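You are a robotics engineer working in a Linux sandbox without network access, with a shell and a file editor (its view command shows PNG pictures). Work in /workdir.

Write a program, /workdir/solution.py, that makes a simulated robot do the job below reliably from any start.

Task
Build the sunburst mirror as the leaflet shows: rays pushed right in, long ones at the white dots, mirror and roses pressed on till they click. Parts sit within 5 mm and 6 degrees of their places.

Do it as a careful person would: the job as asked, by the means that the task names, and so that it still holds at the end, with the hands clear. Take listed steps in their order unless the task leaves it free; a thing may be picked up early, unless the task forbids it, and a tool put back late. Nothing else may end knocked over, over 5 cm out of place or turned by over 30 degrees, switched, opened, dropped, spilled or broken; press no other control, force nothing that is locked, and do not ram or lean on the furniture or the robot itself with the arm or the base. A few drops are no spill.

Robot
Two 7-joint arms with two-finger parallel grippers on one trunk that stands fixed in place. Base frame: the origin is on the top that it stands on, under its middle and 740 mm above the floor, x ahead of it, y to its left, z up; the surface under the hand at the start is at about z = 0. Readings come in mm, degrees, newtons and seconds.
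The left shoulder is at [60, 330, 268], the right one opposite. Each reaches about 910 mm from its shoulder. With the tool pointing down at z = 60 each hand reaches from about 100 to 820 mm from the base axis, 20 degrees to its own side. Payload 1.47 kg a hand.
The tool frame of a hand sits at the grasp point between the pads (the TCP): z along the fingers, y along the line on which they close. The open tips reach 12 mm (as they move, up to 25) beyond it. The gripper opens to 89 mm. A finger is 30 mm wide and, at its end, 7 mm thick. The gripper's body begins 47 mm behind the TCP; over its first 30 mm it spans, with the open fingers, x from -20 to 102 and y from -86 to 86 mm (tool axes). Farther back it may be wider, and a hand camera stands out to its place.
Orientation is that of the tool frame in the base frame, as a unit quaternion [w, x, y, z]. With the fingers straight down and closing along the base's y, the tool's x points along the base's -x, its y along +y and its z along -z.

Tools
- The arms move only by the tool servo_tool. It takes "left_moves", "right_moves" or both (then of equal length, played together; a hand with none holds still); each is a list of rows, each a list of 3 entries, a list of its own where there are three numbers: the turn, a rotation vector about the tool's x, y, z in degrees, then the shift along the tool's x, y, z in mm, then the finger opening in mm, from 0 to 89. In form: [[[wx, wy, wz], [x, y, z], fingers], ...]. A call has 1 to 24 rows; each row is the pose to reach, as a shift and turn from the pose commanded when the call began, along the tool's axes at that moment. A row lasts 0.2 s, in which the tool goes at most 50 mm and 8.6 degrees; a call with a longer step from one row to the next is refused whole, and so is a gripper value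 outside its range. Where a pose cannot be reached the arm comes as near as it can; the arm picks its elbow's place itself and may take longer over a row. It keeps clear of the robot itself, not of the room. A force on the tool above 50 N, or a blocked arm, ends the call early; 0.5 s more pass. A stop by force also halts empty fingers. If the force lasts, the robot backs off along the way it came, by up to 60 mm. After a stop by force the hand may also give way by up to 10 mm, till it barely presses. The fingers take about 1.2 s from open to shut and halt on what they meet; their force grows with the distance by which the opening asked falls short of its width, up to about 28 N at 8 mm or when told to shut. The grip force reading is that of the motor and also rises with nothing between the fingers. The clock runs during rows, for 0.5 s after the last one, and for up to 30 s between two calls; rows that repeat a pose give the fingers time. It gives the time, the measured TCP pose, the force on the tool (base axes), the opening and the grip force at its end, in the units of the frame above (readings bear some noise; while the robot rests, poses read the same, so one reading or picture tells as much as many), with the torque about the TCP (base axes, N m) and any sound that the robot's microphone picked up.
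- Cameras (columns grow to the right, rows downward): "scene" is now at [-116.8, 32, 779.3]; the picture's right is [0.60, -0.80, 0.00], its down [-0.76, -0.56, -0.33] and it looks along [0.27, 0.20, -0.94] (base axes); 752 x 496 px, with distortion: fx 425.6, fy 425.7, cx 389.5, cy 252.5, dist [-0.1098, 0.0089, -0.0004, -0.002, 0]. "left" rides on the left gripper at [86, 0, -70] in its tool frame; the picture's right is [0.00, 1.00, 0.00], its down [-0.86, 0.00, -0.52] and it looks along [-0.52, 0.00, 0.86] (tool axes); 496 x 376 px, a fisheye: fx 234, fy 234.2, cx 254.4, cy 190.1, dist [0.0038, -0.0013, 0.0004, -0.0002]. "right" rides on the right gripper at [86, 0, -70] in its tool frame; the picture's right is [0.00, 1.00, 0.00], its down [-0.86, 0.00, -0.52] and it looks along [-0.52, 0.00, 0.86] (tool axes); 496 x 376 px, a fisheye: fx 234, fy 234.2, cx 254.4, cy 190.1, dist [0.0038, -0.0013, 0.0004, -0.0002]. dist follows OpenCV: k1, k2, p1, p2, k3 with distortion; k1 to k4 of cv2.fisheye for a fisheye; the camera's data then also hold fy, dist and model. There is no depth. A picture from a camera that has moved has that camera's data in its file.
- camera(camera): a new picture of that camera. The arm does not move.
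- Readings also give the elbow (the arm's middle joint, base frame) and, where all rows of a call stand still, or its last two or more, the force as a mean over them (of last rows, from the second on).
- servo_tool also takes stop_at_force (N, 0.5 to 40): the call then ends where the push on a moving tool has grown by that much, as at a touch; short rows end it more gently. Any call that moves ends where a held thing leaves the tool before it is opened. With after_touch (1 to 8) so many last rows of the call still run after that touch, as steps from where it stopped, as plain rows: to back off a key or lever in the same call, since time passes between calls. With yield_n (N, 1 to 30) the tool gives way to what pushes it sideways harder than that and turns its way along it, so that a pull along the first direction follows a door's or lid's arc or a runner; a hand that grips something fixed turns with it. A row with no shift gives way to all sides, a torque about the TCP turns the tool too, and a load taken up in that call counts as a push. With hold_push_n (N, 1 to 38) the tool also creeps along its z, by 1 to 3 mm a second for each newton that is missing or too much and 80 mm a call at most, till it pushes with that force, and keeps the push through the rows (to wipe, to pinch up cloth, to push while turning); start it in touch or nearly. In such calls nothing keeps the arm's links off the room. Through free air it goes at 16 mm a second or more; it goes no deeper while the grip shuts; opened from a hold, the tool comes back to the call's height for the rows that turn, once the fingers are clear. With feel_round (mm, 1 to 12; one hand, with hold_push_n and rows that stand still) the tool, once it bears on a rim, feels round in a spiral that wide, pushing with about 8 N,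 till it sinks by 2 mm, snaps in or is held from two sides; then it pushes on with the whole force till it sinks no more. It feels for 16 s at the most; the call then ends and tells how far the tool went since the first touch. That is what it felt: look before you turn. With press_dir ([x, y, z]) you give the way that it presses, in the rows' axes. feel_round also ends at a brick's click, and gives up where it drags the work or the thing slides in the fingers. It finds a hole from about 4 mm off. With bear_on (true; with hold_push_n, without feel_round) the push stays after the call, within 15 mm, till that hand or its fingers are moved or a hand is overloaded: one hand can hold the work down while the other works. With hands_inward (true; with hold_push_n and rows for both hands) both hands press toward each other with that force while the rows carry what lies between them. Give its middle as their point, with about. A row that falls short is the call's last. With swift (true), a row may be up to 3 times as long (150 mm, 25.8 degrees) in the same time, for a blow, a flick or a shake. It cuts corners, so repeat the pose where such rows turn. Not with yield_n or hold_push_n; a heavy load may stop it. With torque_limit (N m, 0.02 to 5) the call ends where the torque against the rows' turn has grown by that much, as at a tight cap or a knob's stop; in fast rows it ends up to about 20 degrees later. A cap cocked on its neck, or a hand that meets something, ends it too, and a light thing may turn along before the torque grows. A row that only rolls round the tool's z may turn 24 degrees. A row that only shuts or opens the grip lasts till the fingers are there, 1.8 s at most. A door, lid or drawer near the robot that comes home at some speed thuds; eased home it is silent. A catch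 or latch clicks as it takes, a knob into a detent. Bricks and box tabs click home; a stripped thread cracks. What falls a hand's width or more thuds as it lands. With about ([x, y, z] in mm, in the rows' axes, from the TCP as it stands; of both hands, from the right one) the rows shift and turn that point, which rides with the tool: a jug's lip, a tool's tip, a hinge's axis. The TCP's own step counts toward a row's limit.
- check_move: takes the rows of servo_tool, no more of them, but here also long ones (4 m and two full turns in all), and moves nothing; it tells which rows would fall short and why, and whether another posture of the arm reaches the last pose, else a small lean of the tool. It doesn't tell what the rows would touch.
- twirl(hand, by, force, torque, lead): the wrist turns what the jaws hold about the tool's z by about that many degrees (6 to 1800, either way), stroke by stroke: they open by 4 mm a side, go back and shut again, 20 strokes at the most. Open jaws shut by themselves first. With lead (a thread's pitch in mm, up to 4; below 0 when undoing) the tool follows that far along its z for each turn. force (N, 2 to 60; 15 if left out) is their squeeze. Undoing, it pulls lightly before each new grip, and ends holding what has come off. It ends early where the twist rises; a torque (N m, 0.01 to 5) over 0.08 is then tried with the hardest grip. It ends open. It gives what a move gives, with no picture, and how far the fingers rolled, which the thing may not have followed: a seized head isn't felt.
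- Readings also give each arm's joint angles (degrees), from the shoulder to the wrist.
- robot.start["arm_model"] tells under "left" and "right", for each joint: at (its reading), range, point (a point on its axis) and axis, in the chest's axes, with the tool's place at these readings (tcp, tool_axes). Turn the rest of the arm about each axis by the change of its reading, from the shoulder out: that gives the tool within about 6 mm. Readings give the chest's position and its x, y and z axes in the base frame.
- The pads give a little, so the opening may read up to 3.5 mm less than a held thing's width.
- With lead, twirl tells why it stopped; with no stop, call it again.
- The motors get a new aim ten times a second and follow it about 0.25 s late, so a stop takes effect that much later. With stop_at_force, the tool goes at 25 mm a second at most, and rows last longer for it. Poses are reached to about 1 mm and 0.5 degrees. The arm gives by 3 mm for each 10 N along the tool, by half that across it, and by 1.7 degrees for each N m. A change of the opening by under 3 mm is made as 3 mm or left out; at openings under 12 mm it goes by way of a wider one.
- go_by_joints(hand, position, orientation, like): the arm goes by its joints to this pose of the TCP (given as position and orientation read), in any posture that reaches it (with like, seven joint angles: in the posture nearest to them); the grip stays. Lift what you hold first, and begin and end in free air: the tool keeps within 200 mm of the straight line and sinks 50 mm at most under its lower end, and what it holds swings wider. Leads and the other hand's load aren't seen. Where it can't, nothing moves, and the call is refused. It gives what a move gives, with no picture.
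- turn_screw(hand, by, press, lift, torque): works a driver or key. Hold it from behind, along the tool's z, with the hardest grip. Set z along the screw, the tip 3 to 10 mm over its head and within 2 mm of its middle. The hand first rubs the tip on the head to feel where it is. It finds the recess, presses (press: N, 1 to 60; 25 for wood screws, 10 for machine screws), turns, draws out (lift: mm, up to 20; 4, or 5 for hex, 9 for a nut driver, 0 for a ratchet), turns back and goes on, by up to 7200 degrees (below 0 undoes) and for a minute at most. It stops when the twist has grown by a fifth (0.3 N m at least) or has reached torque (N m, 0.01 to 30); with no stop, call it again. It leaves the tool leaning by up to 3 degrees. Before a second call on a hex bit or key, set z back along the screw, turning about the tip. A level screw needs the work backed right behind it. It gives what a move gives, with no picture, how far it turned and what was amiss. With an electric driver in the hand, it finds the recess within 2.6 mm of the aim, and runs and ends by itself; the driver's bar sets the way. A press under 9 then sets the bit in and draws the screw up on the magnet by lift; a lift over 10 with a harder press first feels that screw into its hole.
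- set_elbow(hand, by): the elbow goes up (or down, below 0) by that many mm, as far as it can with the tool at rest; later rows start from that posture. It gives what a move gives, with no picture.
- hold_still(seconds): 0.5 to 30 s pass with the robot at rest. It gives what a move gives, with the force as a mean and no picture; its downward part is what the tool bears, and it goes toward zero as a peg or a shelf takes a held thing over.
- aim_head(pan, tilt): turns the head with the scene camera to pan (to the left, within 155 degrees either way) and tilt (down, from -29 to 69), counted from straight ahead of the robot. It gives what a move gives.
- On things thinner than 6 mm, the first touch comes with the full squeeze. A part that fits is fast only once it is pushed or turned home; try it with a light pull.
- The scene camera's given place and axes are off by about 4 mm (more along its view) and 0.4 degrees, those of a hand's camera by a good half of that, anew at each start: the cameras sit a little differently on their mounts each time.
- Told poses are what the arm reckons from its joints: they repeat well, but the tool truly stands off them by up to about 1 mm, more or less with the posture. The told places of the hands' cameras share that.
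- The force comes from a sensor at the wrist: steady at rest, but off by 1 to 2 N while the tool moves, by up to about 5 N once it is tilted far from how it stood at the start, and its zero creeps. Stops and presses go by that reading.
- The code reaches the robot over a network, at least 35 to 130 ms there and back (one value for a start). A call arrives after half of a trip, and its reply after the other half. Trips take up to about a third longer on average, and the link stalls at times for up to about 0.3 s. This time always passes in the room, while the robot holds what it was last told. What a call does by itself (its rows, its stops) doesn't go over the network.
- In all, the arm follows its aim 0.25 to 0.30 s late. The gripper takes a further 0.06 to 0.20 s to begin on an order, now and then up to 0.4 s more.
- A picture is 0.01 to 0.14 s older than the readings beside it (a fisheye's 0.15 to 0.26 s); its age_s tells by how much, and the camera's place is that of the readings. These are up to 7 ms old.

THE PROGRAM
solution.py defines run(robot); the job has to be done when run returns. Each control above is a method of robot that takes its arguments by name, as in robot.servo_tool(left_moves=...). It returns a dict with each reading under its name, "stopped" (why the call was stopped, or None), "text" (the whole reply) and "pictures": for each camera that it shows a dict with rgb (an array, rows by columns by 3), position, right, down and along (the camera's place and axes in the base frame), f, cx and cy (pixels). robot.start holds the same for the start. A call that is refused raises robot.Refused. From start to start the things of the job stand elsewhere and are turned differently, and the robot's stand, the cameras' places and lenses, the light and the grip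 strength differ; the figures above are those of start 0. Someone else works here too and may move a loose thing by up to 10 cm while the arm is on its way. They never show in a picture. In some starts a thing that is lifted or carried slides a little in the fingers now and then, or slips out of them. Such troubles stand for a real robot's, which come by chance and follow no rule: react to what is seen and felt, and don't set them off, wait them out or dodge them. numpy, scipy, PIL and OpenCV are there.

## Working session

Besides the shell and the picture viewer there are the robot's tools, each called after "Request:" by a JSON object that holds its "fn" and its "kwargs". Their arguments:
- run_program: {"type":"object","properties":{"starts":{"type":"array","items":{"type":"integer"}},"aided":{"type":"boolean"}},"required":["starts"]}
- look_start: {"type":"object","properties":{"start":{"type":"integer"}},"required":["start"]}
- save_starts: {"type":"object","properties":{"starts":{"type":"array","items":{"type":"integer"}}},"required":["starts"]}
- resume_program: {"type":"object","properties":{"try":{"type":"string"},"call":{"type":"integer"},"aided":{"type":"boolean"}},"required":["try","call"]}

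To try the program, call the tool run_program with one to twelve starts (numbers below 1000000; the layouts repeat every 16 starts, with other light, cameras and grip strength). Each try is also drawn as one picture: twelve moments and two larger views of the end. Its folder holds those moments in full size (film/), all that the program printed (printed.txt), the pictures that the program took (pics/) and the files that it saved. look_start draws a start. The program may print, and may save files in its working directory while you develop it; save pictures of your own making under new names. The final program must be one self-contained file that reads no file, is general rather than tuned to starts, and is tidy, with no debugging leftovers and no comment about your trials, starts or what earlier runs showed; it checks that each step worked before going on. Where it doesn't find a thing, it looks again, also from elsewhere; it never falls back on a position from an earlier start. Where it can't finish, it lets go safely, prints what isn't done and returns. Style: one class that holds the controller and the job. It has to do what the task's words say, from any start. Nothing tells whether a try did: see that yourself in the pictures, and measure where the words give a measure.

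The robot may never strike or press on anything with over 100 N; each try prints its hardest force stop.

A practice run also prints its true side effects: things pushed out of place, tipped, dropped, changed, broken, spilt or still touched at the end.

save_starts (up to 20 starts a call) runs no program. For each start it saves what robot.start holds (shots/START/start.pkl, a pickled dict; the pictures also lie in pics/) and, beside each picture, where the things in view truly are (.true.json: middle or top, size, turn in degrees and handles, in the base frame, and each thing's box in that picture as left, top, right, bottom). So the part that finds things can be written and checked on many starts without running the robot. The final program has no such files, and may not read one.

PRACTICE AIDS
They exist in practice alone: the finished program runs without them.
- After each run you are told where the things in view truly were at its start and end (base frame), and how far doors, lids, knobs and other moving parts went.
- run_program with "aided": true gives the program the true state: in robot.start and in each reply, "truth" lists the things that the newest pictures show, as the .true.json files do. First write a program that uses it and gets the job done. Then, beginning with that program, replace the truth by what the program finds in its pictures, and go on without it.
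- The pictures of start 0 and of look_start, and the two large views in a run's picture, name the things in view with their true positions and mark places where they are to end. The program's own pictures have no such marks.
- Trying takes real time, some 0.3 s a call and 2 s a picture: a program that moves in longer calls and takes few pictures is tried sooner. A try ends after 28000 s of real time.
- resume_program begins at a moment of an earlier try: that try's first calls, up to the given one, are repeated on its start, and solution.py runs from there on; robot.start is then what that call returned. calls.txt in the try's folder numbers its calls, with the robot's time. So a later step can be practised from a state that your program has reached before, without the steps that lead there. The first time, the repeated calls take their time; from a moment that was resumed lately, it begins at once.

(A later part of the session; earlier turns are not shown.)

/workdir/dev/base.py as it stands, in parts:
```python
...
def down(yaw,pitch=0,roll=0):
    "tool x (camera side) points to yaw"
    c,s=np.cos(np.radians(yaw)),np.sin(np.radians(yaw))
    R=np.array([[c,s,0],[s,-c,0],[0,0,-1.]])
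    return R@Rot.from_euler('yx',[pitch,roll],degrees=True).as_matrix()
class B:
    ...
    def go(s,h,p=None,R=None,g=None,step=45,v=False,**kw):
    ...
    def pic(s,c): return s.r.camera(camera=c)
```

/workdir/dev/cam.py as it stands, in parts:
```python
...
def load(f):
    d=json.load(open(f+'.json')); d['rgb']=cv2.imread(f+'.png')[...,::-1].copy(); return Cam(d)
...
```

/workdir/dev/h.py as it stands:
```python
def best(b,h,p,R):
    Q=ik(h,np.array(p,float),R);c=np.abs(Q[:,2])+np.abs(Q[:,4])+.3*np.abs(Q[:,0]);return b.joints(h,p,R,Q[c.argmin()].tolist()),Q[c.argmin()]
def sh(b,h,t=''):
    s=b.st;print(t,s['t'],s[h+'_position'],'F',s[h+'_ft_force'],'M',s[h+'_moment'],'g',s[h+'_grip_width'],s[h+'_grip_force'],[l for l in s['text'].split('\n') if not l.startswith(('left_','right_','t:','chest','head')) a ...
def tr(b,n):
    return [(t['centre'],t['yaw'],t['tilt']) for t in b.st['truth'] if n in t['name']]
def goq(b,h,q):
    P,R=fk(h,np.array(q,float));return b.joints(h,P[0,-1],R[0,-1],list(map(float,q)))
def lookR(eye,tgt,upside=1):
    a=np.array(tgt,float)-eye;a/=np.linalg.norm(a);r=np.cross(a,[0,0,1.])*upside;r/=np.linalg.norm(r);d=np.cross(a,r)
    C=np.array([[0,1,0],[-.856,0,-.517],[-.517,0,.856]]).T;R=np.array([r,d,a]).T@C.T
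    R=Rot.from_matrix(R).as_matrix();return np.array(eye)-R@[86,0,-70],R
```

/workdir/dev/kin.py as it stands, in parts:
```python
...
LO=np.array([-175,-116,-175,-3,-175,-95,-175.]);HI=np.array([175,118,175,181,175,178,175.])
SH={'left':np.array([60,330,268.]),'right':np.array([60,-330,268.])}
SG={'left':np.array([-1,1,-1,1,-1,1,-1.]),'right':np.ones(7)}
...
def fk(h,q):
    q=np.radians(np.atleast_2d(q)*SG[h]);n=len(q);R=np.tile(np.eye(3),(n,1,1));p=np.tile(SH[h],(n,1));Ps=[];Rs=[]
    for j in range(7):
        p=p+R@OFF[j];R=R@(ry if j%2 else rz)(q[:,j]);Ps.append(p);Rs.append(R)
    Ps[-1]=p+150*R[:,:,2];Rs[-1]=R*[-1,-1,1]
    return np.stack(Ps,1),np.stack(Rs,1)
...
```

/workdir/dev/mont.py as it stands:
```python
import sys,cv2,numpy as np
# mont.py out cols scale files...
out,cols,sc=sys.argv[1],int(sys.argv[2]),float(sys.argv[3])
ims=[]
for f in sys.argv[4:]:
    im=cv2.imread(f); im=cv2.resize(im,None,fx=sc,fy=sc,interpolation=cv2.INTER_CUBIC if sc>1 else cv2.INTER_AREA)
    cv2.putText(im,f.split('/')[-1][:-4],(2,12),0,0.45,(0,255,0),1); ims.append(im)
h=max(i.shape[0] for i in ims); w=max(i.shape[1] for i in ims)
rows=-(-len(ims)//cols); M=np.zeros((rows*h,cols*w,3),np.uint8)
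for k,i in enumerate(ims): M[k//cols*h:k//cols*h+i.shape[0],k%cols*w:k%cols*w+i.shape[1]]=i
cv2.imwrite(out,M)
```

View /workdir/pics/a.png

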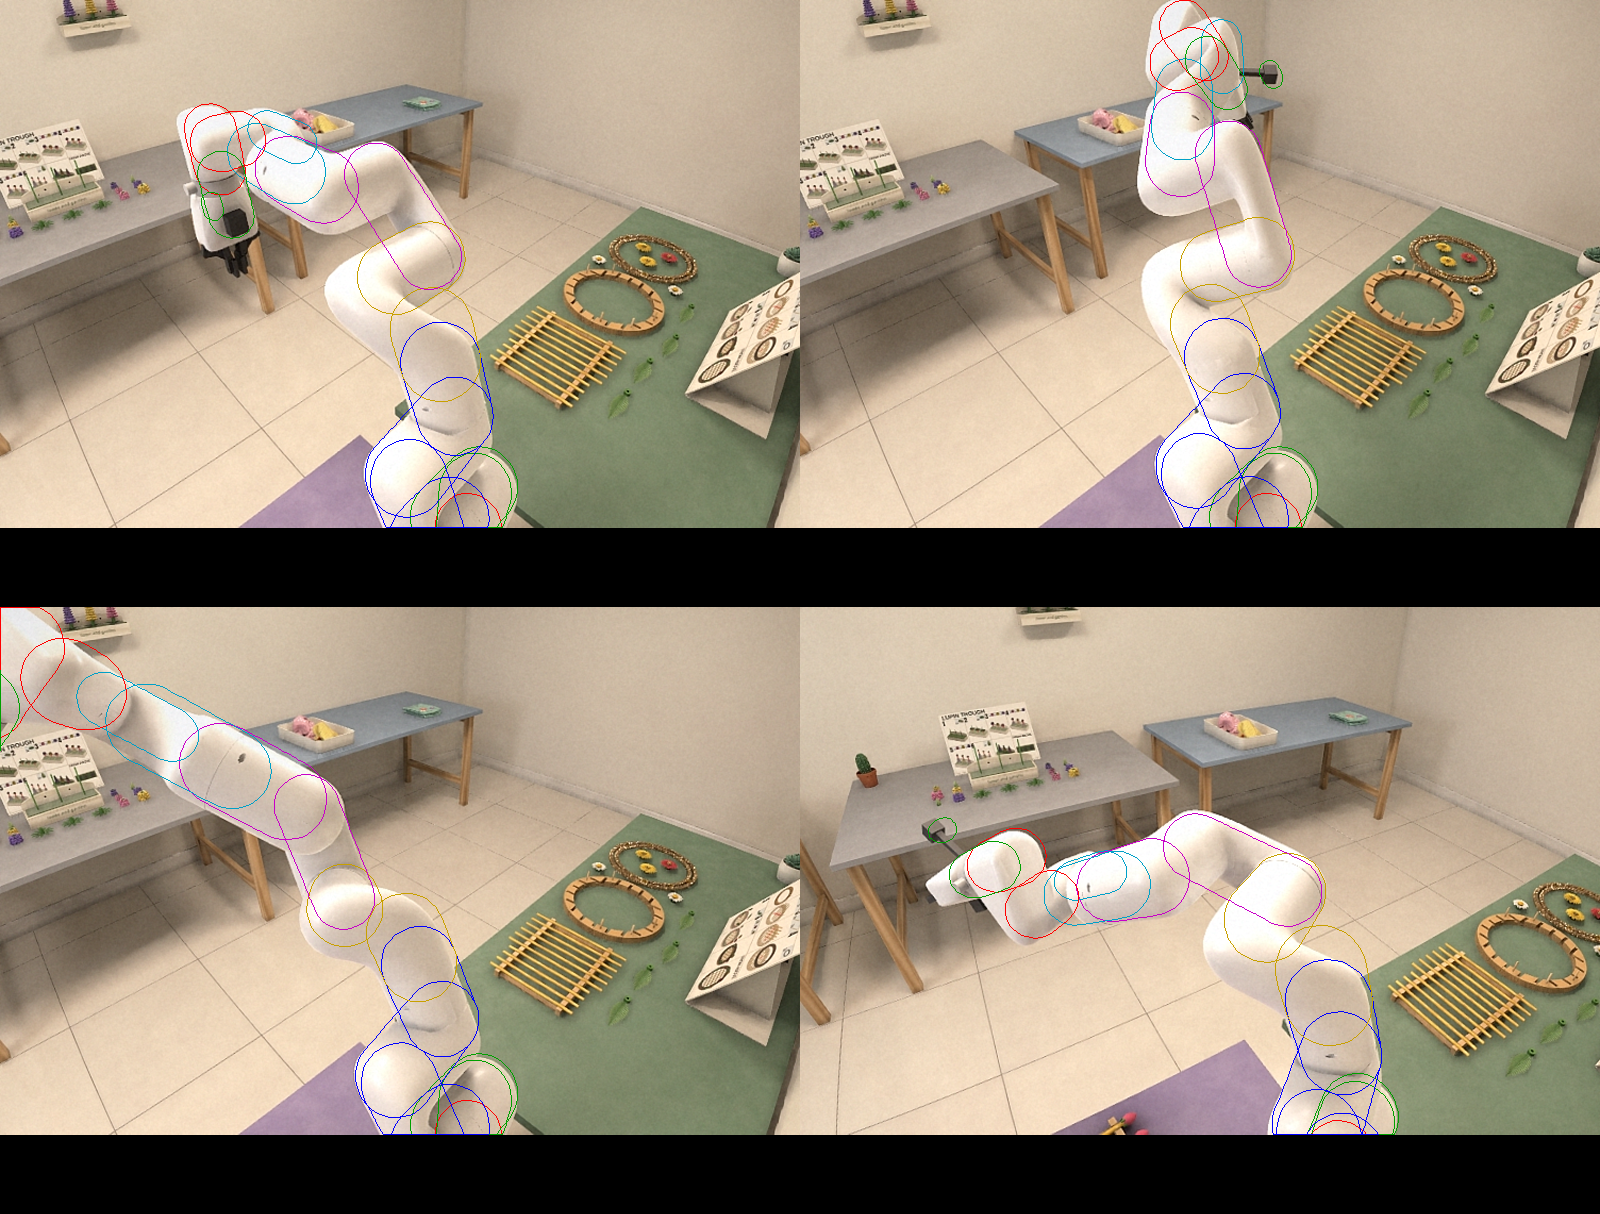

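```bash
cd /workdir/dev; cat > geo.py <<'E'
import numpy as np
CAPS=[(-1,(0,0,-268),(0,0,-110),48),
(0,(0,0,-110),(0,0,0),46),(0,(0,-10,0),(0,50,0),48),
(1,(0,50,0),(0,85,0),48),(1,(0,85,0),(0,85,110),44),(1,(0,85,110),(0,0,125),44),(1,(0,0,125),(0,0,200),44),
(2,(0,0,-90),(45,40,-10),42),(2,(52,30,0),(52,-65,0),42),
(3,(0,-65,0),(-77,-65,90),38),(3,(-77,0,100),(-77,0,180),44),
(4,(0,0,-170),(0,-15,-100),38),(4,(0,-60,-80),(0,-60,0),32),
(5,(0,-10,0),(0,20,0),42),(5,(-76,0,-5),(-76,0,70),42),
(6,(0,0,-170),(0,0,-90),38),(6,(0,-28,-72),(0,28,-72),30),(6,(88,0,-72),(88,0,-82),20),(6,(-42,0,-85),(-42,0,-100),22),(6,(0,0,-30),(0,0,10),18),(6,(0,-50,-45),(0,50,-45),16)]
MAST=[((0,0,0),(0,0,20),50),((-75,0,70),(55,0,70),30),((0,0,80),(-100,0,750),28)]
E
cat > t4.py <<'E'
import pickle
from kin import *; from geo import *
from scipy.spatial.transform import Rotation as Rot
np.set_printoptions(precision=0,suppress=True,linewidth=200)
S=pickle.load(open('../runs/008_start4/samples.pkl','rb'))
def dist(q):
    P,R=fk('right',np.array(q));C=[]
    for f,a,b,r in CAPS:
        p,M=(SH['right'],np.eye(3)) if f<0 else (P[0,f],R[0,f]);C.append((f,np.linspace(p+M@a,p+M@b,15),r))
    for a,b,r in MAST: C.append((-2,np.linspace(a,b,60),r))
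    o=[]
    for i,(f,A,r) in enumerate(C):
        for j,(g,B,s) in enumerate(C):
            if (g>=f+3 and g>=3) : 
                D=np.linalg.norm(A[:,None]-B,axis=2);k=D.min(1).argmin();o.append((round(D.min()-r-s),i,j,int(A[k,2])))
    return sorted(o)[:3]
out=[]
for s in S:
    if s['kind']=='servo' and 'would meet' in s['text']: out.append((dist(s['q']),np.array(s['q']),fk('right',np.array(s['q']))[0][0,-1]))
for d,q,p in sorted(out,key=lambda x:x[0][0][1:3]): print(d,q[3:6],p)
print('refused',[(dist(s['want'])[0][:3]) for s in S if s['kind']=='refused'])
print('free',sorted(dist(s['q'])[0][:3] for s in S if s['kind']!='refused' and 'would meet' not in s['text'])[:25])
def jac(h,q):
    P,R=fk(h,q);ax=np.stack([R[0,j,:,1 if j%2 else 2] for j in range(7)])*SG[h][:,None]
    return np.vstack([np.cross(ax,P[0,-1]-P[0]).T,ax.T*200]),P[0,-1],R[0,-1]
e=[]
for s in S:
    if s['kind']=='servo' and 'reach' not in s['text'] and 'stopped' not in s['text']:
        q0,q1=np.array(s['q0']),np.array(s['q']);J,_,_=jac('right',(q0+q1)/2);n=np.linalg.svd(J)[2][-1]
        e.append((round(abs(n@(q1-q0)),1),round(np.linalg.norm(q1-q0),1),dist(q1)[0][0],q1))
print(np.percentile([x[0] for x in e],[10,50,75,90,100]))
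for x in sorted(e,key=lambda x:-x[0])[:14]: print(*x)
E
python3 t4.py
```

```text
[(24, 0, 16, 158), (25, 1, 16, 165), (26, 2, 14, 268)] [168. 154. -44.] [ 172. -284.   90.]
[(21, 0, 17, 158), (21, 1, 17, 173), (23, 3, 14, 268)] [162. 155. -38.] [ 237. -273.  105.]
[(27, 0, 17, 158), (27, 1, 17, 181), (40, 2, 12, 268)] [181.  14.  67.] [ 185. -448.  115.]
[(26, 0, 17, 135), (30, 1, 17, 158), (57, 2, 14, 268)] [163. 156. -36.] [ 231. -315.   85.]
[(21, 0, 17, 158), (22, 1, 17, 173), (47, 2, 17, 268)] [163. 129. -64.] [ 222. -349.   95.]
[(19, 0, 18, 158), (20, 1, 18, 165), (38, 2, 14, 268)] [166. 175. -37.] [ 112. -448.   83.]
[(8, 0, 18, 158), (9, 1, 18, 173), (23, 2, 14, 268)] [ 175. -128.  -73.] [ 167. -362.   87.]
[(28, 0, 19, 67), (29, 0, 20, 79), (48, 0, 16, 90)] [152.  21.  87.] [ 103. -417.   73.]
[(16, 0, 20, 146), (18, 1, 20, 158), (24, 0, 16, 158)] [162. 152. -56.] [ 120. -250.  101.]
[(13, 0, 20, 158), (14, 1, 20, 173), (25, 1, 16, 197)] [ 163. -148.  -62.] [ 157. -261.  126.]
[(16, 0, 20, 146), (20, 1, 20, 158), (22, 0, 16, 158)] [169. 132. -75.] [ 135. -400.   96.]
[(15, 0, 20, 135), (21, 1, 20, 158), (22, 2, 13, 268)] [181. -56. 104.] [ 121. -431.   78.]
[(8, 0, 20, 135), (14, 1, 20, 158), (20, 0, 16, 158)] [181. -39.  86.] [ 100. -235.   78.]
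[(14, 0, 20, 158), (16, 1, 20, 158), (22, 1, 16, 181)] [ 164. -149.  -60.] [ 128. -413.  115.]
[(12, 0, 20, 158), (13, 1, 20, 165), (20, 1, 16, 189)] [ 163. -158.  -54.] [ 101. -431.  114.]
[(16, 0, 20, 158), (17, 1, 20, 165), (31, 1, 16, 189)] [179. -11.  81.] [ 172. -293.  113.]
[(15, 0, 20, 158), (16, 1, 20, 165), (23, 1, 16, 197)] [181. -36. 101.] [ 182. -295.  129.]
[(18, 0, 20, 158), (19, 1, 20, 165), (31, 1, 16, 181)] [166. 133. -75.] [ 154. -409.  110.]
[(20, 0, 20, 158), (22, 1, 20, 158), (25, 1, 16, 189)] [ 168. -140.  -67.] [ 177. -339.  117.]
[(19, 0, 20, 146), (21, 1, 20, 158), (29, 0, 16, 158)] [ 163. -161.  -46.] [ 189. -342.  103.]
[(19, 0, 20, 158), (19, 3, 14, 268), (20, 1, 20, 165)] [ 165. -166.  -46.] [ 177. -399.  122.]
[(17, 0, 20, 135), (21, 0, 16, 158), (21, 1, 20, 158)] [ 166. -175.  -41.] [ 114. -217.  100.]
[(37, 0, 20, 158), (37, 4, 11, 279), (37, 5, 11, 292)] [179. -20.  84.] [ 129. -221.  124.]
[(14, 1, 17, 189), (17, 0, 17, 158), (26, 2, 14, 268)] [166. 166. -48.] [ 117. -217.  126.]
[(14, 1, 17, 189), (17, 0, 17, 158), (27, 0, 20, 158)] [181. -28.  93.] [ 114. -238.  113.]
[(19, 1, 17, 189), (24, 0, 17, 158), (34, 4, 11, 319)] [174. -33.  86.] [ 158. -257.  106.]
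[(27, 1, 17, 181), (29, 0, 17, 158), (56, 2, 17, 268)] [161. 169. -36.] [ 248. -297.  121.]
[(17, 1, 17, 181), (19, 0, 17, 158), (26, 3, 17, 268)] [174.  30.  74.] [ 196. -361.   89.]
[(27, 1, 17, 181), (28, 0, 17, 158), (53, 2, 17, 268)] [178. -11.  65.] [ 217. -309.   97.]
[(15, 1, 17, 181), (17, 0, 17, 158), (40, 2, 17, 268)] [ 155. -138.  -65.] [ 188. -363.   86.]
[(10, 1, 18, 213), (17, 2, 14, 268), (18, 0, 18, 158)] [ 175. -132.  -74.] [ 111. -444.  114.]
[(39, 1, 18, 189), (42, 0, 19, 90), (42, 0, 20, 158)] [176.  35.  90.] [ 166. -363.  103.]
[(24, 1, 18, 220), (24, 2, 18, 268), (27, 2, 14, 268)] [ 170. -138.  -68.] [ 157. -419.  128.]
[(16, 1, 18, 197), (21, 0, 18, 158), (28, 2, 18, 268)] [164. 150. -55.] [ 165. -348.  102.]
[(11, 1, 20, 173), (12, 0, 20, 158), (19, 1, 16, 197)] [169. 136. -79.] [ 173. -325.  125.]
[(28, 2, 12, 268), (31, 1, 12, 268), (34, 2, 13, 268)] [181.  29.  74.] [ 213. -284.  108.]
[(19, 2, 12, 268), (29, 1, 12, 268), (34, 23, 9, 238)] [175.  64. 110.] [ 191. -419.   90.]
[(23, 2, 13, 268), (24, 0, 16, 158), (24, 0, 20, 135)] [181. -52. 106.] [ 122. -250.   81.]
[(14, 2, 14, 268), (25, 1, 14, 268), (27, 2, 15, 268)] [175. 139. -39.] [ 209. -259.   89.]
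[(13, 2, 14, 268), (17, 0, 16, 158), (17, 0, 20, 135)] [ 172. -156.  -42.] [ 168. -241.  105.]
[(13, 2, 14, 268), (17, 2, 15, 268), (25, 1, 14, 268)] [176. 133. -65.] [ 171. -433.  124.]
[(22, 2, 14, 268), (22, 3, 14, 268), (30, 0, 17, 124)] [ 170. -160.  -20.] [ 260. -300.   80.]
[(17, 2, 14, 268), (23, 0, 18, 158), (24, 1, 18, 173)] [172. 152. -34.] [ 209. -301.   81.]
[(20, 2, 14, 268), (24, 2, 15, 268), (25, 1, 18, 213)] [169. 161. -41.] [ 159. -455.  126.]
[(20, 2, 14, 268), (28, 1, 14, 268), (36, 2, 15, 268)] [175. 139. -35.] [ 161. -188.   85.]
[(11, 2, 14, 268), (14, 1, 18, 205), (14, 2, 15, 268)] [ 176. -132.  -73.] [ 184. -307.  112.]
[(11, 2, 14, 268), (11, 3, 14, 268), (18, 4, 14, 268)] [ 173. -148.  -31.] [ 168. -190.   87.]
[(21, 2, 14, 268), (25, 2, 15, 268), (29, 0, 17, 158)] [174. 131. -70.] [ 189. -357.  109.]
[(10, 2, 14, 268), (13, 3, 14, 268), (15, 1, 14, 268)] [ 172. -168.  -27.] [ 168. -448.   80.]
[(9, 2, 14, 268), (14, 2, 15, 268), (21, 1, 14, 268)] [178. 130. -72.] [ 200. -280.  122.]
[(12, 2, 14, 268), (16, 2, 15, 268), (20, 1, 18, 197)] [174. 137. -61.] [ 171. -236.  121.]
[(35, 3, 12, 268), (35, 3, 13, 268), (36, 0, 20, 158)] [181. -18.  78.] [ 178. -242.  121.]
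[(4, 3, 14, 268), (8, 4, 14, 268), (9, 3, 15, 268)] [167. 152. -39.] [ 195. -346.   76.]
[(19, 3, 14, 268), (20, 3, 15, 268), (22, 2, 14, 268)] [ 164. -168.  -47.] [ 195. -359.  130.]
[(8, 3, 14, 268), (12, 4, 14, 268), (13, 3, 15, 268)] [163. 167. -40.] [ 147. -183.  123.]
[(7, 3, 14, 268), (9, 3, 15, 268), (11, 4, 14, 268)] [159. 162. -47.] [ 151. -420.   96.]
[(3, 3, 14, 268), (6, 3, 15, 268), (7, 4, 14, 268)] [ 164. -144.  -48.] [ 200. -236.  107.]
[(3, 3, 14, 268), (6, 3, 15, 268), (7, 4, 14, 268)] [157. 153. -50.] [ 115. -213.   84.]
[(5, 3, 14, 268), (9, 3, 15, 268), (9, 4, 14, 268)] [159. 165. -43.] [ 161. -402.   83.]
[(8, 3, 14, 268), (9, 4, 14, 278), (11, 3, 15, 268)] [ 162. -129.  -73.] [ 159. -238.   89.]
[(-2, 3, 14, 268), (2, 4, 14, 268), (5, 3, 15, 268)] [ 167. -157.  -38.] [ 174. -433.   92.]
[(14, 3, 14, 268), (17, 3, 15, 268), (18, 0, 20, 158)] [156. 175. -49.] [ 166. -389.  106.]
[(23, 3, 15, 268), (25, 0, 20, 158), (25, 2, 15, 268)] [ 165. -158.  -49.] [ 147. -232.  119.]
[(11, 3, 15, 268), (13, 3, 14, 268), (14, 3, 17, 268)] [ 154. -166.  -51.] [ 186. -251.  121.]
[(4, 3, 17, 268), (8, 4, 17, 268), (19, 2, 17, 268)] [151. 152. -58.] [ 200. -387.  113.]
[(17, 3, 17, 268), (21, 2, 17, 268), (21, 4, 17, 268)] [181. -27.  79.] [ 101. -181.  119.]
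[(4, 3, 17, 268), (8, 4, 17, 268), (14, 2, 17, 268)] [159. 156. -48.] [ 200. -289.  104.]
[(13, 3, 18, 268), (17, 4, 18, 268), (19, 2, 18, 268)] [162. 156. -50.] [ 204. -336.  118.]
[(9, 4, 14, 281), (10, 3, 14, 268), (14, 3, 15, 268)] [164. 120. -77.] [ 134. -183.   89.]
[(36, 5, 11, 312), (37, 4, 11, 286), (38, 3, 13, 268)] [180. -21.  69.] [ 161. -198.  110.]
[(-35, 22, 19, 70), (9, 23, 19, 80), (16, 21, 19, 20)] [ 134. -153.  -37.] [58. -4. 92.]
[(-8, 22, 19, 70), (2, 23, 18, 193), (9, 23, 19, 91)] [ 151. -128.  -37.] [ 45. -33. 107.]
[(-15, 22, 19, 70), (4, 23, 17, 193), (10, 23, 19, 91)] [124. 158. -52.] [ 53. -22. 103.]
[(-17, 22, 19, 70), (-17, 23, 14, 352), (-11, 23, 16, 170)] [148. -66.  75.] [ 60.  10. 108.]
[(-35, 22, 19, 70), (-3, 23, 16, 136), (4, 22, 20, 70)] [156. -66.  55.] [67. -1. 76.]
[(-24, 22, 19, 70), (2, 23, 20, 136), (6, 23, 16, 148)] [ 147. -102.  -76.] [ 50. -24.  84.]
[(-25, 22, 19, 70), (-17, 23, 20, 125), (-1, 23, 16, 148)] [ 160. -114.  -26.] [ 56. -26.  83.]
[(-31, 22, 19, 70), (-17, 23, 20, 125), (-2, 23, 16, 148)] [ 124. -131.  -56.] [57. 17. 81.]
[(-26, 22, 19, 70), (-18, 23, 20, 136), (-6, 23, 16, 159)] [ 138. -132.  -44.] [66. -3. 99.]
[(-18, 22, 19, 70), (-3, 23, 18, 182), (9, 23, 19, 91)] [143.   1.  52.] [ 52.  15. 106.]
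[(-36, 22, 19, 70), (-28, 23, 12, 341), (-15, 23, 20, 125)] [132. 118. -64.] [66.  3. 86.]
[(-37, 23, 10, 443), (-27, 22, 19, 70), (-4, 23, 20, 114)] [ 103. -170.  -64.] [69. 15. 83.]
[(-27, 23, 10, 466), (-19, 23, 20, 159), (-6, 23, 16, 182)] [ 109. -148.  -68.] [ 56.  19. 119.]
[(-22, 23, 10, 432), (-15, 23, 18, 148), (-10, 23, 11, 397)] [ 123. -150.  -63.] [ 58. -63.  86.]
[(-32, 23, 11, 432), (-21, 23, 12, 409), (-14, 23, 10, 454)] [ 127. -139.  -59.] [ 57.  -5. 137.]
[(-38, 23, 12, 341), (4, 23, 13, 329), (18, 23, 11, 409)] [136. 175. -47.] [ 92. -85. 111.]
[(-19, 23, 12, 409), (-19, 23, 20, 170), (-14, 23, 16, 193)] [ 136. -130.  -59.] [ 59. -18. 131.]
[(-34, 23, 13, 386), (21, 23, 16, 204), (22, 23, 20, 182)] [143. 137. -55.] [ 67. -58. 145.]
[(-28, 23, 13, 318), (15, 23, 12, 307), (30, 22, 19, 70)] [146. 136. -40.] [110. -54.  90.]
[(-5, 23, 13, 352), (-2, 23, 18, 182), (0, 22, 19, 70)] [146. 115. -65.] [ 37. -44. 100.]
[(-14, 23, 17, 238), (22, 23, 19, 136), (23, 23, 12, 397)] [147. 166. -33.] [ 47. -43. 149.]
[(-19, 23, 20, 159), (-7, 23, 16, 182), (-4, 22, 19, 70)] [163. -69.  51.] [ 61.   1. 123.]
[(-17, 23, 20, 148), (-15, 22, 19, 70), (-6, 23, 16, 170)] [ 130. -144.  -53.] [ 52. -24. 102.]
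refused [(-6, 2, 14), (-19, 3, 15), (-20, 3, 14), (20, 2, 12), (-35, 2, 15), (70, 10, 15), (8, 4, 11), (16, 4, 11), (-8, 3, 14), (-32, 2, 14), (-5, 3, 14), (-18, 1, 17), (15, 0, 20), (5, 3, 14), (13, 4, 11), (12, 0, 20), (-4, 3, 14), (-7, 1, 17), (-34, 1, 17), (15, 4, 14), (2, 3, 17), (4, 3, 14), (5, 3, 12), (-3, 2, 14)]
free [(-39, 22, 17), (-36, 23, 12), (-33, 22, 19), (-33, 23, 10), (-28, 23, 13), (-23, 23, 10), (-21, 23, 10), (-18, 22, 19), (-18, 23, 10), (-14, 23, 10), (-11, 23, 10), (-11, 23, 13), (-9, 22, 19), (-9, 23, 20), (-8, 22, 19), (-8, 22, 19), (-7, 23, 10), (-6, 23, 10), (-5, 22, 19), (-4, 22, 19), (-3, 22, 19), (0, 22, 19), (0, 23, 10), (1, 3, 14), (2, 3, 14)]
[  0.   1.  10.  22. 118.]
117.7 122.3 18 [ 133. -107.  -64.  181.  -65.  116.  123.]
104.4 105.8 16 [143. -27. -60. 162. 152. -56.   0.]
95.4 98.9 29 [  3. -71. -43. 181. -36.  72. 151.]
83.0 84.8 34 [   2.  -24.  -10.  169. -150.  -40. -146.]
65.1 68.7 37 [-107.   76.  154.  179.  -20.   83.   68.]
58.3 61.3 13 [-131.   25.  157.  161.  156.  -49. -153.]
55.6 58.0 -28 [ -2.  27. 115. 144. 137. -55. -50.]
48.9 55.7 25 [ 88. -82. -52. 181. -45.  92.  -5.]
46.4 50.8 4 [-131.   23.  151.  167.  152.  -39.  -16.]
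44.2 50.1 15 [ 93. -64. -35. 181. -29.  78. -47.]
43.7 46.1 4 [ -59.  -50.   59.  164. -125.  -63.  -53.]
42.7 46.9 18 [  93.  108. -112.  175.   64.  110.  -63.]
39.8 53.2 94 [  79.    8. -135.  151.  175.  -35. -156.]
35.8 44.2 70 [ -93.   14.  146.  154. -176.  -38.   56.]
```

```bash
cd /workdir/dev; cat >> t4.py <<'E'
print('----')
for x in sorted(e,key=lambda x:-x[0])[14:100:2]: print(*x,min((HI-x[3]).min(),(x[3]-LO).min()).round())
print([(np.array(s['want']).round(),s['q']) for s in S if s['kind']=='refused' and dist(s['want'])[0][0]>60])
print(sorted(dist(s['want'])[0][:3] for s in S if s['kind']=='go')[:20])
print([(np.array(s['q']),dist(s['q'])) for s in S if 'near the robot' in s['text']])
E
python3 t4.py | sed -n '/----/,$p'
```

```text
----
35.1 44.5 13 [ 76. -88. -38. 181. -28.  93. 160.] -0.0
26.1 32.4 49 [ 102.   16. -155.  160.  176.  -36. -156.] -2.0
22.6 27.5 38 [-113.   22.  161.  162. -175.  -39.   50.] -0.0
21.6 24.6 17 [ 120.   44.  -58.  100. -148.  -71.  115.] 24.0
18.6 27.7 32 [-112.   68.  140.  174.  -35.   73.  -69.] 7.0
17.9 24.6 39 [ 136.   24.  -76.  132. -136.  -42.  158.] 16.0
17.1 26.4 1 [ -82.  -35.   36.  166. -157.  -37.  -66.] 15.0
13.1 17.3 -7 [ -36.  -58.   79.  130. -123.  -67.   52.] 28.0
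11.9 19.4 46 [ -25.  -37.  -12.  165.  160.  -38. -136.] 15.0
11.7 15.5 5 [ 14.  36.  73. 125. 160. -53.  75.] 15.0
11.5 14.4 87 [  7.  29.  60. 124. 167. -55.  51.] 8.0
11.5 16.8 10 [123. -26. -33. 150. 166. -34. 125.] 10.0
11.4 20.4 22 [ 84. -59. -47. 174. 131. -70. 138.] 7.0
11.1 14.2 45 [  9.  32.  67. 125. 164. -54.  62.] 11.0
10.8 16.7 61 [ 52. -75. -72. 152. 127. -75. -14.] 20.0
10.2 13.9 80 [-82. -21. 156. 112. 175. -60. 166.] 0.0
9.9 21.1 8 [-93.  42. 140. 163. 167. -40. 116.] 8.0
8.5 19.2 26 [106. -71. -42. 175. 124. -72. -12.] 6.0
7.6 19.3 19 [-65.  31. 155. 162. 153. -50.  86.] 19.0
6.1 19.8 2 [ -51.  -26.   45.  167. -124.  -51. -169.] 6.0
5.9 21.0 26 [  50.  -39.  -36.  170.  152.  -33. -139.] 11.0
5.7 14.5 17 [-126.   66.  109.  160.  126.  -75.   10.] 20.0
5.4 12.2 56 [ -17.  -38.   76.  139. -137.  -51.  151.] 24.0
5.1 16.8 32 [ 100.   68. -131.  173. -127.  -72.   64.] 8.0
4.3 22.9 32 [ 127.   35. -124.  160. -161.  -45. -118.] 14.0
3.8 20.1 30 [ 122.   30. -128.  160. -145.  -62. -167.] 8.0
3.3 23.4 41 [  3. -65.   6. 181.  14.  66. -26.] -0.0
2.7 25.8 5 [-99.  21. 135. 157. 155. -48.   8.] 20.0
2.4 11.2 87 [-83.  -6. 155. 131.   4.  54.  74.] 20.0
2.2 10.3 44 [-78.  -1. 156. 136.   3.  53.  80.] 19.0
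2.0 11.6 47 [ -53.  -20.  112.  133. -149.  -52.  -48.] 26.0
1.7 18.6 51 [-106.   49.  151.  173.  -22.   57.  -65.] 8.0
1.5 13.8 52 [-48.  27. 141. 153. 146. -50. -76.] 28.0
1.4 24.2 36 [-113.   68.  155.  180.  -21.   69.  -66.] 1.0
1.4 14.2 -3 [ 157.   27.  -90.  138. -134.  -42.  126.] 18.0
1.3 16.0 49 [ -33.  -22.   89.  151. -130.   -8.   11.] 30.0
1.3 23.3 35 [ 64. -52. -39. 181. -23.  46. 136.] 0.0
1.2 19.4 60 [ 77. -49. -32. 176. -25.  64. -22.] 5.0
1.1 21.1 12 [ -31.   31.  101.  155.  153.  -50. -127.] 22.0
1.1 12.2 -4 [ 123.   36.  -61.  120. -131.  -59.  -68.] 36.0
1.1 11.0 60 [  7.  62.  89. 124. 116. -70.  38.] 25.0
1.0 13.3 17 [-43.  18. 142. 147. 152. -47. -75.] 23.0
1.0 17.0 53 [ 51. -38. -44. 169. 123. -61.  -5.] 12.0
[(array([-105.,  -53.,   85.,  140., -130.,  -70.,  -25.]), [-157.9, 31.9, 176.4, 181.3, 8.4, 3.8, -22.1])]
[(3, 23, 10), (8, 3, 14), (9, 4, 14), (12, 2, 14), (12, 3, 18), (13, 4, 12), (20, 3, 14), (20, 3, 14), (22, 2, 14), (23, 4, 11), (25, 10, 15), (26, 3, 17), (27, 10, 15), (28, 10, 15), (29, 3, 14), (30, 10, 15), (32, 1, 17), (32, 3, 14), (33, 22, 17), (35, 4, 11)]
[(array([-101.,   20.,  122.,  168.,   16.,   -7.,  -62.]), [(22, 4, 12, 312), (23, 4, 11, 371), (23, 5, 11, 371)]), (array([-101.,   20.,  122.,  168.,   16.,   -7.,  -62.]), [(22, 4, 12, 312), (23, 4, 11, 371), (23, 5, 11, 371)])]
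```

```bash
cd /workdir; cat > dev/e8.py <<'E'
def run(robot):
    b=B(robot);Z=np.array([0,0,1.]);c=np.array([229,-131,0.])
    def near(n,p): return min(tr(b,n),key=lambda t:np.linalg.norm((t[0]-p)[:2]))
    def job(h,n,p,to,yaw,zg,g,z1):
        p=np.array(p,float)
        best(b,h,p+110*Z,down(yaw));b.go(h,g=g);b.pic(h);b.go(h,p+zg*Z,step=15);b.go(h,g=0);sh(b,h,'grip');b.pic(h);print(near(n,p))
        b.go(h,p+110*Z,step=20);b.go(h,to+110*Z);b.pic(h);b.go(h,to+(zg+z1)*Z,step=15);b.pic(h)
        for z in np.arange(z1,5,-2.):
            b.go(h,to+(zg+z)*Z);sh(b,h,z);print('      ',near(n,to),tr(b,'hub'))
            if b.st[h+'_ft_force'][2]>28:break
        b.go(h,to+(zg+25)*Z,step=3);sh(b,h,'pull');print(near(n,to),tr(b,'hub'));b.go(h,to+(zg+20)*Z,step=3)
        b.go(h,g=g);b.go(h,to+110*Z);b.pic(h);print(to,near(n,to),tr(b,'hub'))
    job('left','mirror',[281,-265,0],c+[1.5,0,0],90,25,75,32)
    job('left','pink',[243,40,0],c+48*down(39)[:,0]+[0,2,0],0,33,55,37)
    job('left','pink',[357,130,0],c+48*down(-81)[:,0],-81,27,55,37)
    print([t for t in b.st['truth'] if 'ray' not in t['name'] or 'rack' in t['name']])
    best(b,'right',[200,-520,110],down(-80));print([t for t in b.pic('right')['truth'] if 'ray' not in t['name'] or 'rack' in t['name']])
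    best(b,'right',[350,-520,300],down(150));print([t for t in b.pic('right')['truth'] if 'ray' not in t['name'] or 'rack' in t['name']])
E
cat dev/base.py dev/kin.py dev/h.py dev/e8.py > solution.py
```

```text
(no output)
```

Request:
{"fn": "run_program", "kwargs": {"starts": [5], "aided": true}}

```text
start 5: the program ran to its end; ended at 98 s after 96 calls; force stops 0; side effects: none; picture: runs/009_start5/film.png
truly, at the start (base frame, mm): sunburst hub middle [229.0, -131.0, 16.0], turned 159.0 degrees; long rosebud ray middle [9.0, 152.0, 18.0], turned 98.0 degrees; long rosebud ray middle [49.0, 158.0, 18.0], turned 98.0 degrees; long rosebud ray middle [89.0, 163.0, 18.0], turned 98.0 degrees; long rosebud ray middle [128.0, 169.0, 18.0], turned 98.0 degrees; long rosebud ray middle [168.0, 174.0, 18.0], turned 98.0 degrees; long rosebud ray middle [207.0, 180.0, 18.0], turned 98.0 degrees; short pearl ray middle [-38.0, -476.0, 18.0], turned -80.0 degrees; short pearl ray middle [2.0, -469.0, 18.0], turned -80.0 degrees; short pearl ray middle [41.0, -462.0, 18.0], turned -80.0 degrees; short pearl ray middle [81.0, -456.0, 18.0], turned -80.0 degrees; short pearl ray middle [120.0, -449.0, 18.0], turned -80.0 degrees; short pearl ray middle [159.0, -442.0, 18.0], turned -80.0 degrees; round gilt mirror middle [281.0, -265.0, 6.0], turned -6.0 degrees; pink paper rose middle [243.0, 40.0, 15.0], turned 114.0 degrees; pink paper rose middle [357.0, 130.0, 15.0], turned 125.0 degrees
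truly, at the end (base frame, mm): sunburst hub middle [229.0, -130.0, 16.0], turned 159.0 degrees; long rosebud ray middle [9.0, 152.0, 18.0], turned 98.0 degrees; long rosebud ray middle [49.0, 158.0, 18.0], turned 98.0 degrees; long rosebud ray middle [89.0, 163.0, 18.0], turned 98.0 degrees; long rosebud ray middle [128.0, 169.0, 18.0], turned 98.0 degrees; long rosebud ray middle [168.0, 174.0, 18.0], turned 98.0 degrees; long rosebud ray middle [207.0, 180.0, 18.0], turned 98.0 degrees; short pearl ray middle [-38.0, -476.0, 18.0], turned -80.0 degrees; short pearl ray middle [2.0, -469.0, 18.0], turned -80.0 degrees; short pearl ray middle [41.0, -462.0, 18.0], turned -80.0 degrees; short pearl ray middle [81.0, -456.0, 18.0], turned -80.0 degrees; short pearl ray middle [120.0, -449.0, 18.0], turned -80.0 degrees; short pearl ray middle [159.0, -442.0, 18.0], turned -80.0 degrees; round gilt mirror middle [229.0, -130.0, 28.0], turned -7.0 degrees; pink paper rose middle [267.0, -99.0, 38.0], turned 110.0 degrees; pink paper rose middle [236.0, -178.0, 37.0], turned 124.0 degrees
6.0], 159.0, 0)]
11.0 85.2 [236.7, -180.2, 48.5] F [-3.2, 9.7, 23.2] M [0.06, 0.04, 0.01] g 32.5 27.0 []
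       ([237.0, -180.0, 37.0], 124.0, 0) [([229.0, -131.0, 17.0], 159.0, 0)]
9.0 86.0 [237.0, -180.9, 47.7] F [-3.8, 8.5, 24.3] M [0.07, 0.08, 0.05] g 32.5 27.3 []
       ([237.0, -180.0, 37.0], 124.0, 0) [([229.0, -132.0, 16.0], 159.0, 0)]
7.0 86.8 [237.0, -180.9, 47.6] F [-3.4, 10.5, 28.6] M [0.18, 0.12, 0.01] g 32.5 26.4 []
       ([237.0, -180.0, 37.0], 124.0, 0) [([229.0, -132.0, 16.0], 159.0, 0)]
pull 88.8 [236.2, -178.4, 49.5] F [-0.4, -0.1, -1.7] M [-0.09, -0.07, -0.01] g 32.5 26.7 []
([236.0, -178.0, 39.0], 124.0, 0) [([228.0, -129.0, 18.0], 159.0, 0)]
[ 236.50885432 -178.40904035    0.        ] ([236.0, -178.0, 37.0], 124.0, 0) [([229.0, -130.0, 16.0], 159.0, 0)]
[{'name': 'sunburst hub', 'centre': [229.0, -130.0, 16.0], 'size': [132.0, 132.0, 33.0], 'yaw': 159.0, 'tilt': 0, 'foot_top_z': [0.0, 33.0]}, {'name': 'round gilt mirror', 'centre': [229.0, -130.0, 28.0], 'size': [58.0, 58.0, 11.0], 'yaw': -7.0, 'tilt': 0, 'foot_top_z': [23.0, 34.0]}, {'name': 'pink paper rose', 'centre': [267.0, -99.0, 38.0], 'size': [33.0, 33.0, 29.0], 'yaw': 110.0, 'tilt': 0, 'foot_top_z': [24.0, 53.0]}, {'name': 'pink paper rose', 'centre': [236.0, -178.0, 37.0], 'size': [33.0, 33.0, 29.0], 'yaw': 124.0, 'tilt': 0, 'foot_top_z': [23.0, 52.0]}]
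[{'name': 'sunburst hub', 'centre': [229.0, -130.0, 16.0], 'size': [132.0, 132.0, 33.0], 'yaw': 159.0, 'tilt': 0, 'foot_top_z': [0.0, 33.0]}, {'name': 'round gilt mirror', 'centre': [229.0, -130.0, 28.0], 'size': [58.0, 58.0, 11.0], 'yaw': -7.0, 'tilt': 0, 'foot_top_z': [23.0, 34.0]}, {'name': 'pink paper rose', 'centre': [267.0, -99.0, 38.0], 'size': [33.0, 33.0, 29.0], 'yaw': 110.0, 'tilt': 0, 'foot_top_z': [24.0, 53.0]}, {'name': 'pink paper rose', 'centre': [236.0, -178.0, 37.0], 'size': [33.0, 33.0, 29.0], 'yaw': 124.0, 'tilt': 0, 'foot_top_z': [23.0, 52.0]}]
[{'name': 'sunburst hub', 'centre': [229.0, -130.0, 16.0], 'size': [132.0, 132.0, 33.0], 'yaw': 159.0, 'tilt': 0, 'foot_top_z': [0.0, 33.0]}, {'name': 'round gilt mirror', 'centre': [229.0, -130.0, 28.0], 'size': [58.0, 58.0, 11.0], 'yaw': -7.0, 'tilt': 0, 'foot_top_z': [23.0, 34.0]}, {'name': 'pink paper rose', 'centre': [267.0, -99.0, 38.0], 'size': [33.0, 33.0, 29.0], 'yaw': 110.0, 'tilt': 0, 'foot_top_z': [24.0, 53.0]}, {'name': 'pink paper rose', 'centre': [236.0, -178.0, 37.0], 'size': [33.0, 33.0, 29.0], 'yaw': 124.0, 'tilt': 0, 'foot_top_z': [23.0, 52.0]}]
```

```bash
cd /workdir; R=$(ls -d runs/* | tail -1); head -n -3 $R/printed.txt | sed 's/M \[[^]]*\]//' | cut -c1-200;python3 dev/mont.py pics/a.png 4 0.8 $(ls $R/pics/*.png | tail -n +4 | sed '11d')
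```

```text
grip 11.5 [280.8, -264.9, 25.2] F [-0.3, 0.3, 0.3]  g 57.6 26.7 []
([281.0, -265.0, 6.0], -6.0, 0)
32.0 17.0 [230.6, -130.6, 57.1] F [-0.2, -0.1, -0.2]  g 57.6 26.6 []
       ([231.0, -131.0, 37.0], -6.0, 0) [([229.0, -131.0, 16.0], 159.0, 0)]
30.0 17.8 [230.7, -130.6, 55.0] F [-0.1, 0.0, -0.1]  g 57.6 26.8 []
       ([231.0, -131.0, 35.0], -6.0, 0) [([229.0, -131.0, 16.0], 159.0, 0)]
28.0 18.7 [231.0, -131.0, 53.5] F [-0.2, -0.2, -0.1]  g 57.6 26.7 []
       ([231.0, -131.0, 34.0], -6.0, 0) [([230.0, -131.0, 16.0], 159.0, 0)]
26.0 19.5 [230.5, -130.7, 51.4] F [-0.8, -0.8, 0.2]  g 57.6 26.2 []
       ([230.0, -131.0, 32.0], -6.0, 0) [([230.0, -131.0, 16.0], 159.0, 0)]
24.0 20.3 [230.5, -130.7, 49.2] F [-0.2, -0.6, 0.0]  g 57.6 27.0 []
       ([231.0, -131.0, 29.0], -6.0, 0) [([230.0, -131.0, 16.0], 159.0, 0)]
22.0 21.1 [230.6, -131.1, 49.1] F [-0.8, 1.0, 4.4]  g 57.6 26.6 []
       ([231.0, -131.0, 29.0], -6.0, 0) [([230.0, -131.0, 16.0], 159.0, 0)]
20.0 21.9 [230.7, -131.2, 49.0] F [-1.9, 3.5, 8.7]  g 57.6 26.6 []
       ([231.0, -131.0, 29.0], -6.0, 0) [([230.0, -131.0, 16.0], 159.0, 0)]
18.0 22.7 [230.7, -131.4, 49.0] F [-2.9, 3.9, 12.0]  g 57.6 26.4 []
       ([231.0, -132.0, 29.0], -6.0, 0) [([230.0, -131.0, 16.0], 159.0, 0)]
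16.0 23.5 [230.8, -131.5, 48.9] F [-3.4, 5.3, 14.5]  g 57.6 26.6 []
       ([231.0, -132.0, 29.0], -6.0, 0) [([230.0, -131.0, 16.0], 159.0, 0)]
14.0 24.2 [230.9, -131.7, 48.9] F [-4.0, 7.3, 18.5]  g 57.6 26.4 []
       ([231.0, -132.0, 29.0], -6.0, 0) [([231.0, -132.0, 16.0], 159.0, 0)]
12.0 25.0 [231.0, -131.9, 48.8] F [-3.6, 8.4, 22.0]  g 57.6 26.5 []
       ([231.0, -132.0, 29.0], -6.0, 0) [([231.0, -132.0, 16.0], 159.0, 0)]
10.0 25.8 [231.0, -132.0, 47.7] F [-4.1, 9.9, 24.3]  g 57.6 26.2 ['heard: snap']
       ([231.0, -132.0, 28.0], -6.0, 0) [([231.0, -132.0, 16.0], 159.0, 0)]
8.0 26.6 [231.0, -132.6, 47.2] F [-4.4, 11.0, 27.0]  g 57.6 26.5 []
       ([231.0, -133.0, 28.0], -6.0, 0) [([231.0, -133.0, 16.0], 159.0, 0)]
6.0 27.4 [231.2, -133.9, 44.4] F [-5.1, 8.6, 26.0]  g 57.6 26.4 []
       ([231.0, -133.0, 28.0], -6.0, 0) [([231.0, -133.0, 16.0], 159.0, 0)]
pull 29.4 [230.9, -131.0, 49.4] F [-0.1, -0.1, -1.8]  g 57.6 26.3 []
([231.0, -130.0, 33.0], -6.0, 0) [([231.0, -130.0, 21.0], 159.0, 0)]
[ 230.5 -131.     0. ] ([231.0, -130.0, 28.0], -6.0, 0) [([231.0, -130.0, 16.0], 159.0, 0)]
grip 40.6 [243.7, 40.4, 33.0] F [0.3, 0.0, 0.6]  g 30.8 27.2 []
([243.0, 40.0, 15.0], 114.0, 0)
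37.0 45.7 [266.5, -98.9, 69.7] F [-0.2, -0.5, -0.1]  g 30.4 26.8 []
       ([266.0, -99.0, 51.0], 114.0, 0) [([231.0, -130.0, 16.0], 159.0, 0)]
35.0 46.5 [266.6, -98.9, 67.5] F [0.1, -0.3, 0.0]  g 30.4 26.8 []
       ([266.0, -99.0, 49.0], 114.0, 0) [([231.0, -130.0, 16.0], 159.0, 0)]
33.0 47.3 [266.8, -99.2, 65.7] F [-0.2, 0.2, 0.5]  g 30.4 27.8 []
       ([266.0, -99.0, 47.0], 114.0, 0) [([231.0, -130.0, 16.0], 159.0, 0)]
31.0 48.0 [267.0, -99.6, 65.4] F [-0.6, 0.9, 3.7]  g 30.8 27.0 []
       ([266.0, -99.0, 47.0], 114.0, 0) [([231.0, -130.0, 16.0], 159.0, 0)]
29.0 48.8 [268.4, -99.0, 63.6] F [1.8, -0.3, 3.4]  g 30.8 26.3 []
       ([267.0, -99.0, 45.0], 114.0, 0) [([231.0, -130.0, 16.0], 159.0, 0)]
27.0 49.6 [268.5, -99.1, 62.0] F [1.7, 0.2, 1.9]  g 30.4 27.5 []
       ([267.0, -99.0, 43.0], 114.0, 0) [([230.0, -130.0, 16.0], 159.0, 0)]
25.0 50.4 [266.7, -98.4, 58.5] F [0.2, 1.2, 2.6]  g 31.6 26.5 []
       ([265.0, -98.0, 40.0], 114.0, 0) [([228.0, -130.0, 16.0], 160.0, 0)]
23.0 51.2 [266.8, -98.5, 58.2] F [-0.6, 3.2, 7.1]  g 31.6 26.6 []
       ([266.0, -99.0, 40.0], 114.0, 0) [([228.0, -130.0, 16.0], 160.0, 0)]
21.0 52.0 [266.9, -98.6, 58.1] F [-1.0, 4.3, 9.4]  g 31.6 26.4 []
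       ([266.0, -99.0, 40.0], 114.0, 0) [([228.0, -130.0, 16.0], 160.0, 0)]
19.0 52.8 [267.1, -99.1, 57.8] F [-1.8, 6.2, 13.6]  g 31.6 26.9 []
       ([266.0, -99.0, 39.0], 113.0, 0) [([228.0, -130.0, 16.0], 160.0, 0)]
17.0 53.6 [267.3, -99.6, 57.8] F [-2.6, 8.0, 17.4]  g 31.6 26.9 []
       ([266.0, -100.0, 39.0], 113.0, 0) [([229.0, -131.0, 16.0], 160.0, 0)]
15.0 54.3 [267.5, -99.8, 57.6] F [-3.2, 8.8, 21.1]  g 31.6 27.2 []
       ([266.0, -100.0, 39.0], 113.0, 1) [([229.0, -131.0, 16.0], 160.0, 0)]
13.0 55.1 [267.7, -100.0, 57.5] F [-4.0, 11.0, 25.5]  g 31.6 26.4 []
       ([266.0, -100.0, 39.0], 113.0, 1) [([229.0, -131.0, 16.0], 160.0, 0)]
11.0 55.9 [268.0, -100.9, 57.4] F [-4.7, 12.9, 29.8]  g 31.6 27.5 []
       ([267.0, -101.0, 39.0], 113.0, 1) [([229.0, -132.0, 16.0], 160.0, 0)]
pull 57.5 [267.0, -99.4, 58.5] F [0.6, -1.0, 2.4]  g 31.6 27.2 []
([266.0, -99.0, 40.0], 114.0, 0) [([229.0, -131.0, 16.0], 160.0, 0)]
[266.30300615 -98.79262123   0.        ] ([266.0, -99.0, 38.0], 111.0, 0) [([229.0, -131.0, 16.0], 160.0, 0)]
grip 68.9 [357.1, 129.8, 26.2] F [0.0, -0.1, 0.5]  g 31.6 26.7 []
([357.0, 130.0, 15.0], 125.0, 0)
37.0 75.0 [236.9, -178.0, 62.2] F [-0.2, 0.2, 0.0]  g 32.5 27.3 []
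       ([237.0, -178.0, 51.0], 125.0, 0) [([229.0, -131.0, 16.0], 160.0, 0)]
35.0 75.8 [236.8, -178.0, 60.1] F [-0.1, -0.1, 0.0]  g 32.5 26.2 []
       ([237.0, -178.0, 48.0], 125.0, 0) [([229.0, -131.0, 16.0], 160.0, 0)]
33.0 76.6 [236.7, -178.0, 57.7] F [-0.1, -0.4, 0.1]  g 32.5 27.2 []
       ([237.0, -178.0, 46.0], 125.0, 0) [([229.0, -131.0, 16.0], 160.0, 0)]
31.0 77.4 [237.1, -178.5, 56.3] F [-0.1, -0.3, 0.5]  g 32.5 26.6 []
       ([237.0, -178.0, 45.0], 125.0, 0) [([229.0, -131.0, 16.0], 160.0, 0)]
29.0 78.2 [236.7, -178.7, 55.2] F [0.8, -1.2, 2.2]  g 32.5 26.9 []
       ([237.0, -179.0, 44.0], 125.0, 0) [([229.0, -131.0, 16.0], 160.0, 0)]
27.0 78.9 [236.2, -177.8, 52.2] F [-0.7, 0.0, 0.0]  g 32.5 26.8 []
       ([236.0, -177.0, 40.0], 125.0, 0) [([228.0, -129.0, 16.0], 160.0, 0)]
25.0 79.7 [236.4, -178.0, 50.1] F [-0.6, 0.1, 0.2]  g 32.5 26.6 []
       ([236.0, -178.0, 38.0], 125.0, 0) [([228.0, -129.0, 16.0], 160.0, 0)]
23.0 80.5 [236.3, -178.4, 49.9] F [-1.2, 1.8, 4.1]  g 32.5 27.6 []
       ([236.0, -178.0, 38.0], 125.0, 0) [([228.0, -129.0, 16.0], 160.0, 0)]
21.0 81.3 [236.4, -178.7, 49.5] F [-1.9, 3.7, 8.0]  g 32.5 26.4 []
       ([236.0, -178.0, 38.0], 125.0, 0) [([228.0, -129.0, 16.0], 160.0, 0)]
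19.0 82.1 [236.4, -179.0, 48.9] F [-1.6, 4.0, 8.8]  g 32.5 26.7 ['heard: snap']
       ([236.0, -179.0, 37.0], 125.0, 0) [([228.0, -130.0, 16.0], 160.0, 0)]
17.0 82.9 [236.5, -179.1, 48.9] F [-2.6, 4.8, 12.2]  g 32.5 26.3 []
       ([236.0, -179.0, 37.0], 125.0, 0) [([228.0, -131.0, 16.0], 160.0, 0)]
15.0 83.7 [236.6, -179.3, 48.9] F [-3.1, 6.9, 16.1]  g 32.5 26.7 []
       ([237.0, -179.0, 37.0], 125.0, 0) [([228.0, -131.0, 16.0], 160.0, 0)]
13.0 84.4 [236.8, -179.6, 48.9] F [-2.5, 7.8, 19.3]  g 32.5 26.9 []
       ([237.0, -179.0, 37.0], 124.0, 0) [([229.0, -131.0, 16.0], 159.0, 0)]
11.0 85.2 [236.7, -180.2, 48.5] F [-3.2, 9.7, 23.2]  g 32.5 27.0 []
       ([237.0, -180.0, 37.0], 124.0, 0) [([229.0, -131.0, 17.0], 159.0, 0)]
9.0 86.0 [237.0, -180.9, 47.7] F [-3.8, 8.5, 24.3]  g 32.5 27.3 []
       ([237.0, -180.0, 37.0], 124.0, 0) [([229.0, -132.0, 16.0], 159.0, 0)]
7.0 86.8 [237.0, -180.9, 47.6] F [-3.4, 10.5, 28.6]  g 32.5 26.4 []
       ([237.0, -180.0, 37.0], 124.0, 0) [([229.0, -132.0, 16.0], 159.0, 0)]
pull 88.8 [236.2, -178.4, 49.5] F [-0.4, -0.1, -1.7]  g 32.5 26.7 []
([236.0, -178.0, 39.0], 124.0, 0) [([228.0, -129.0, 18.0], 159.0, 0)]
[ 236.50885432 -178.40904035    0.        ] ([236.0, -178.0, 37.0], 124.0, 0) [([229.0, -130.0, 16.0], 159.0, 0)]
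```

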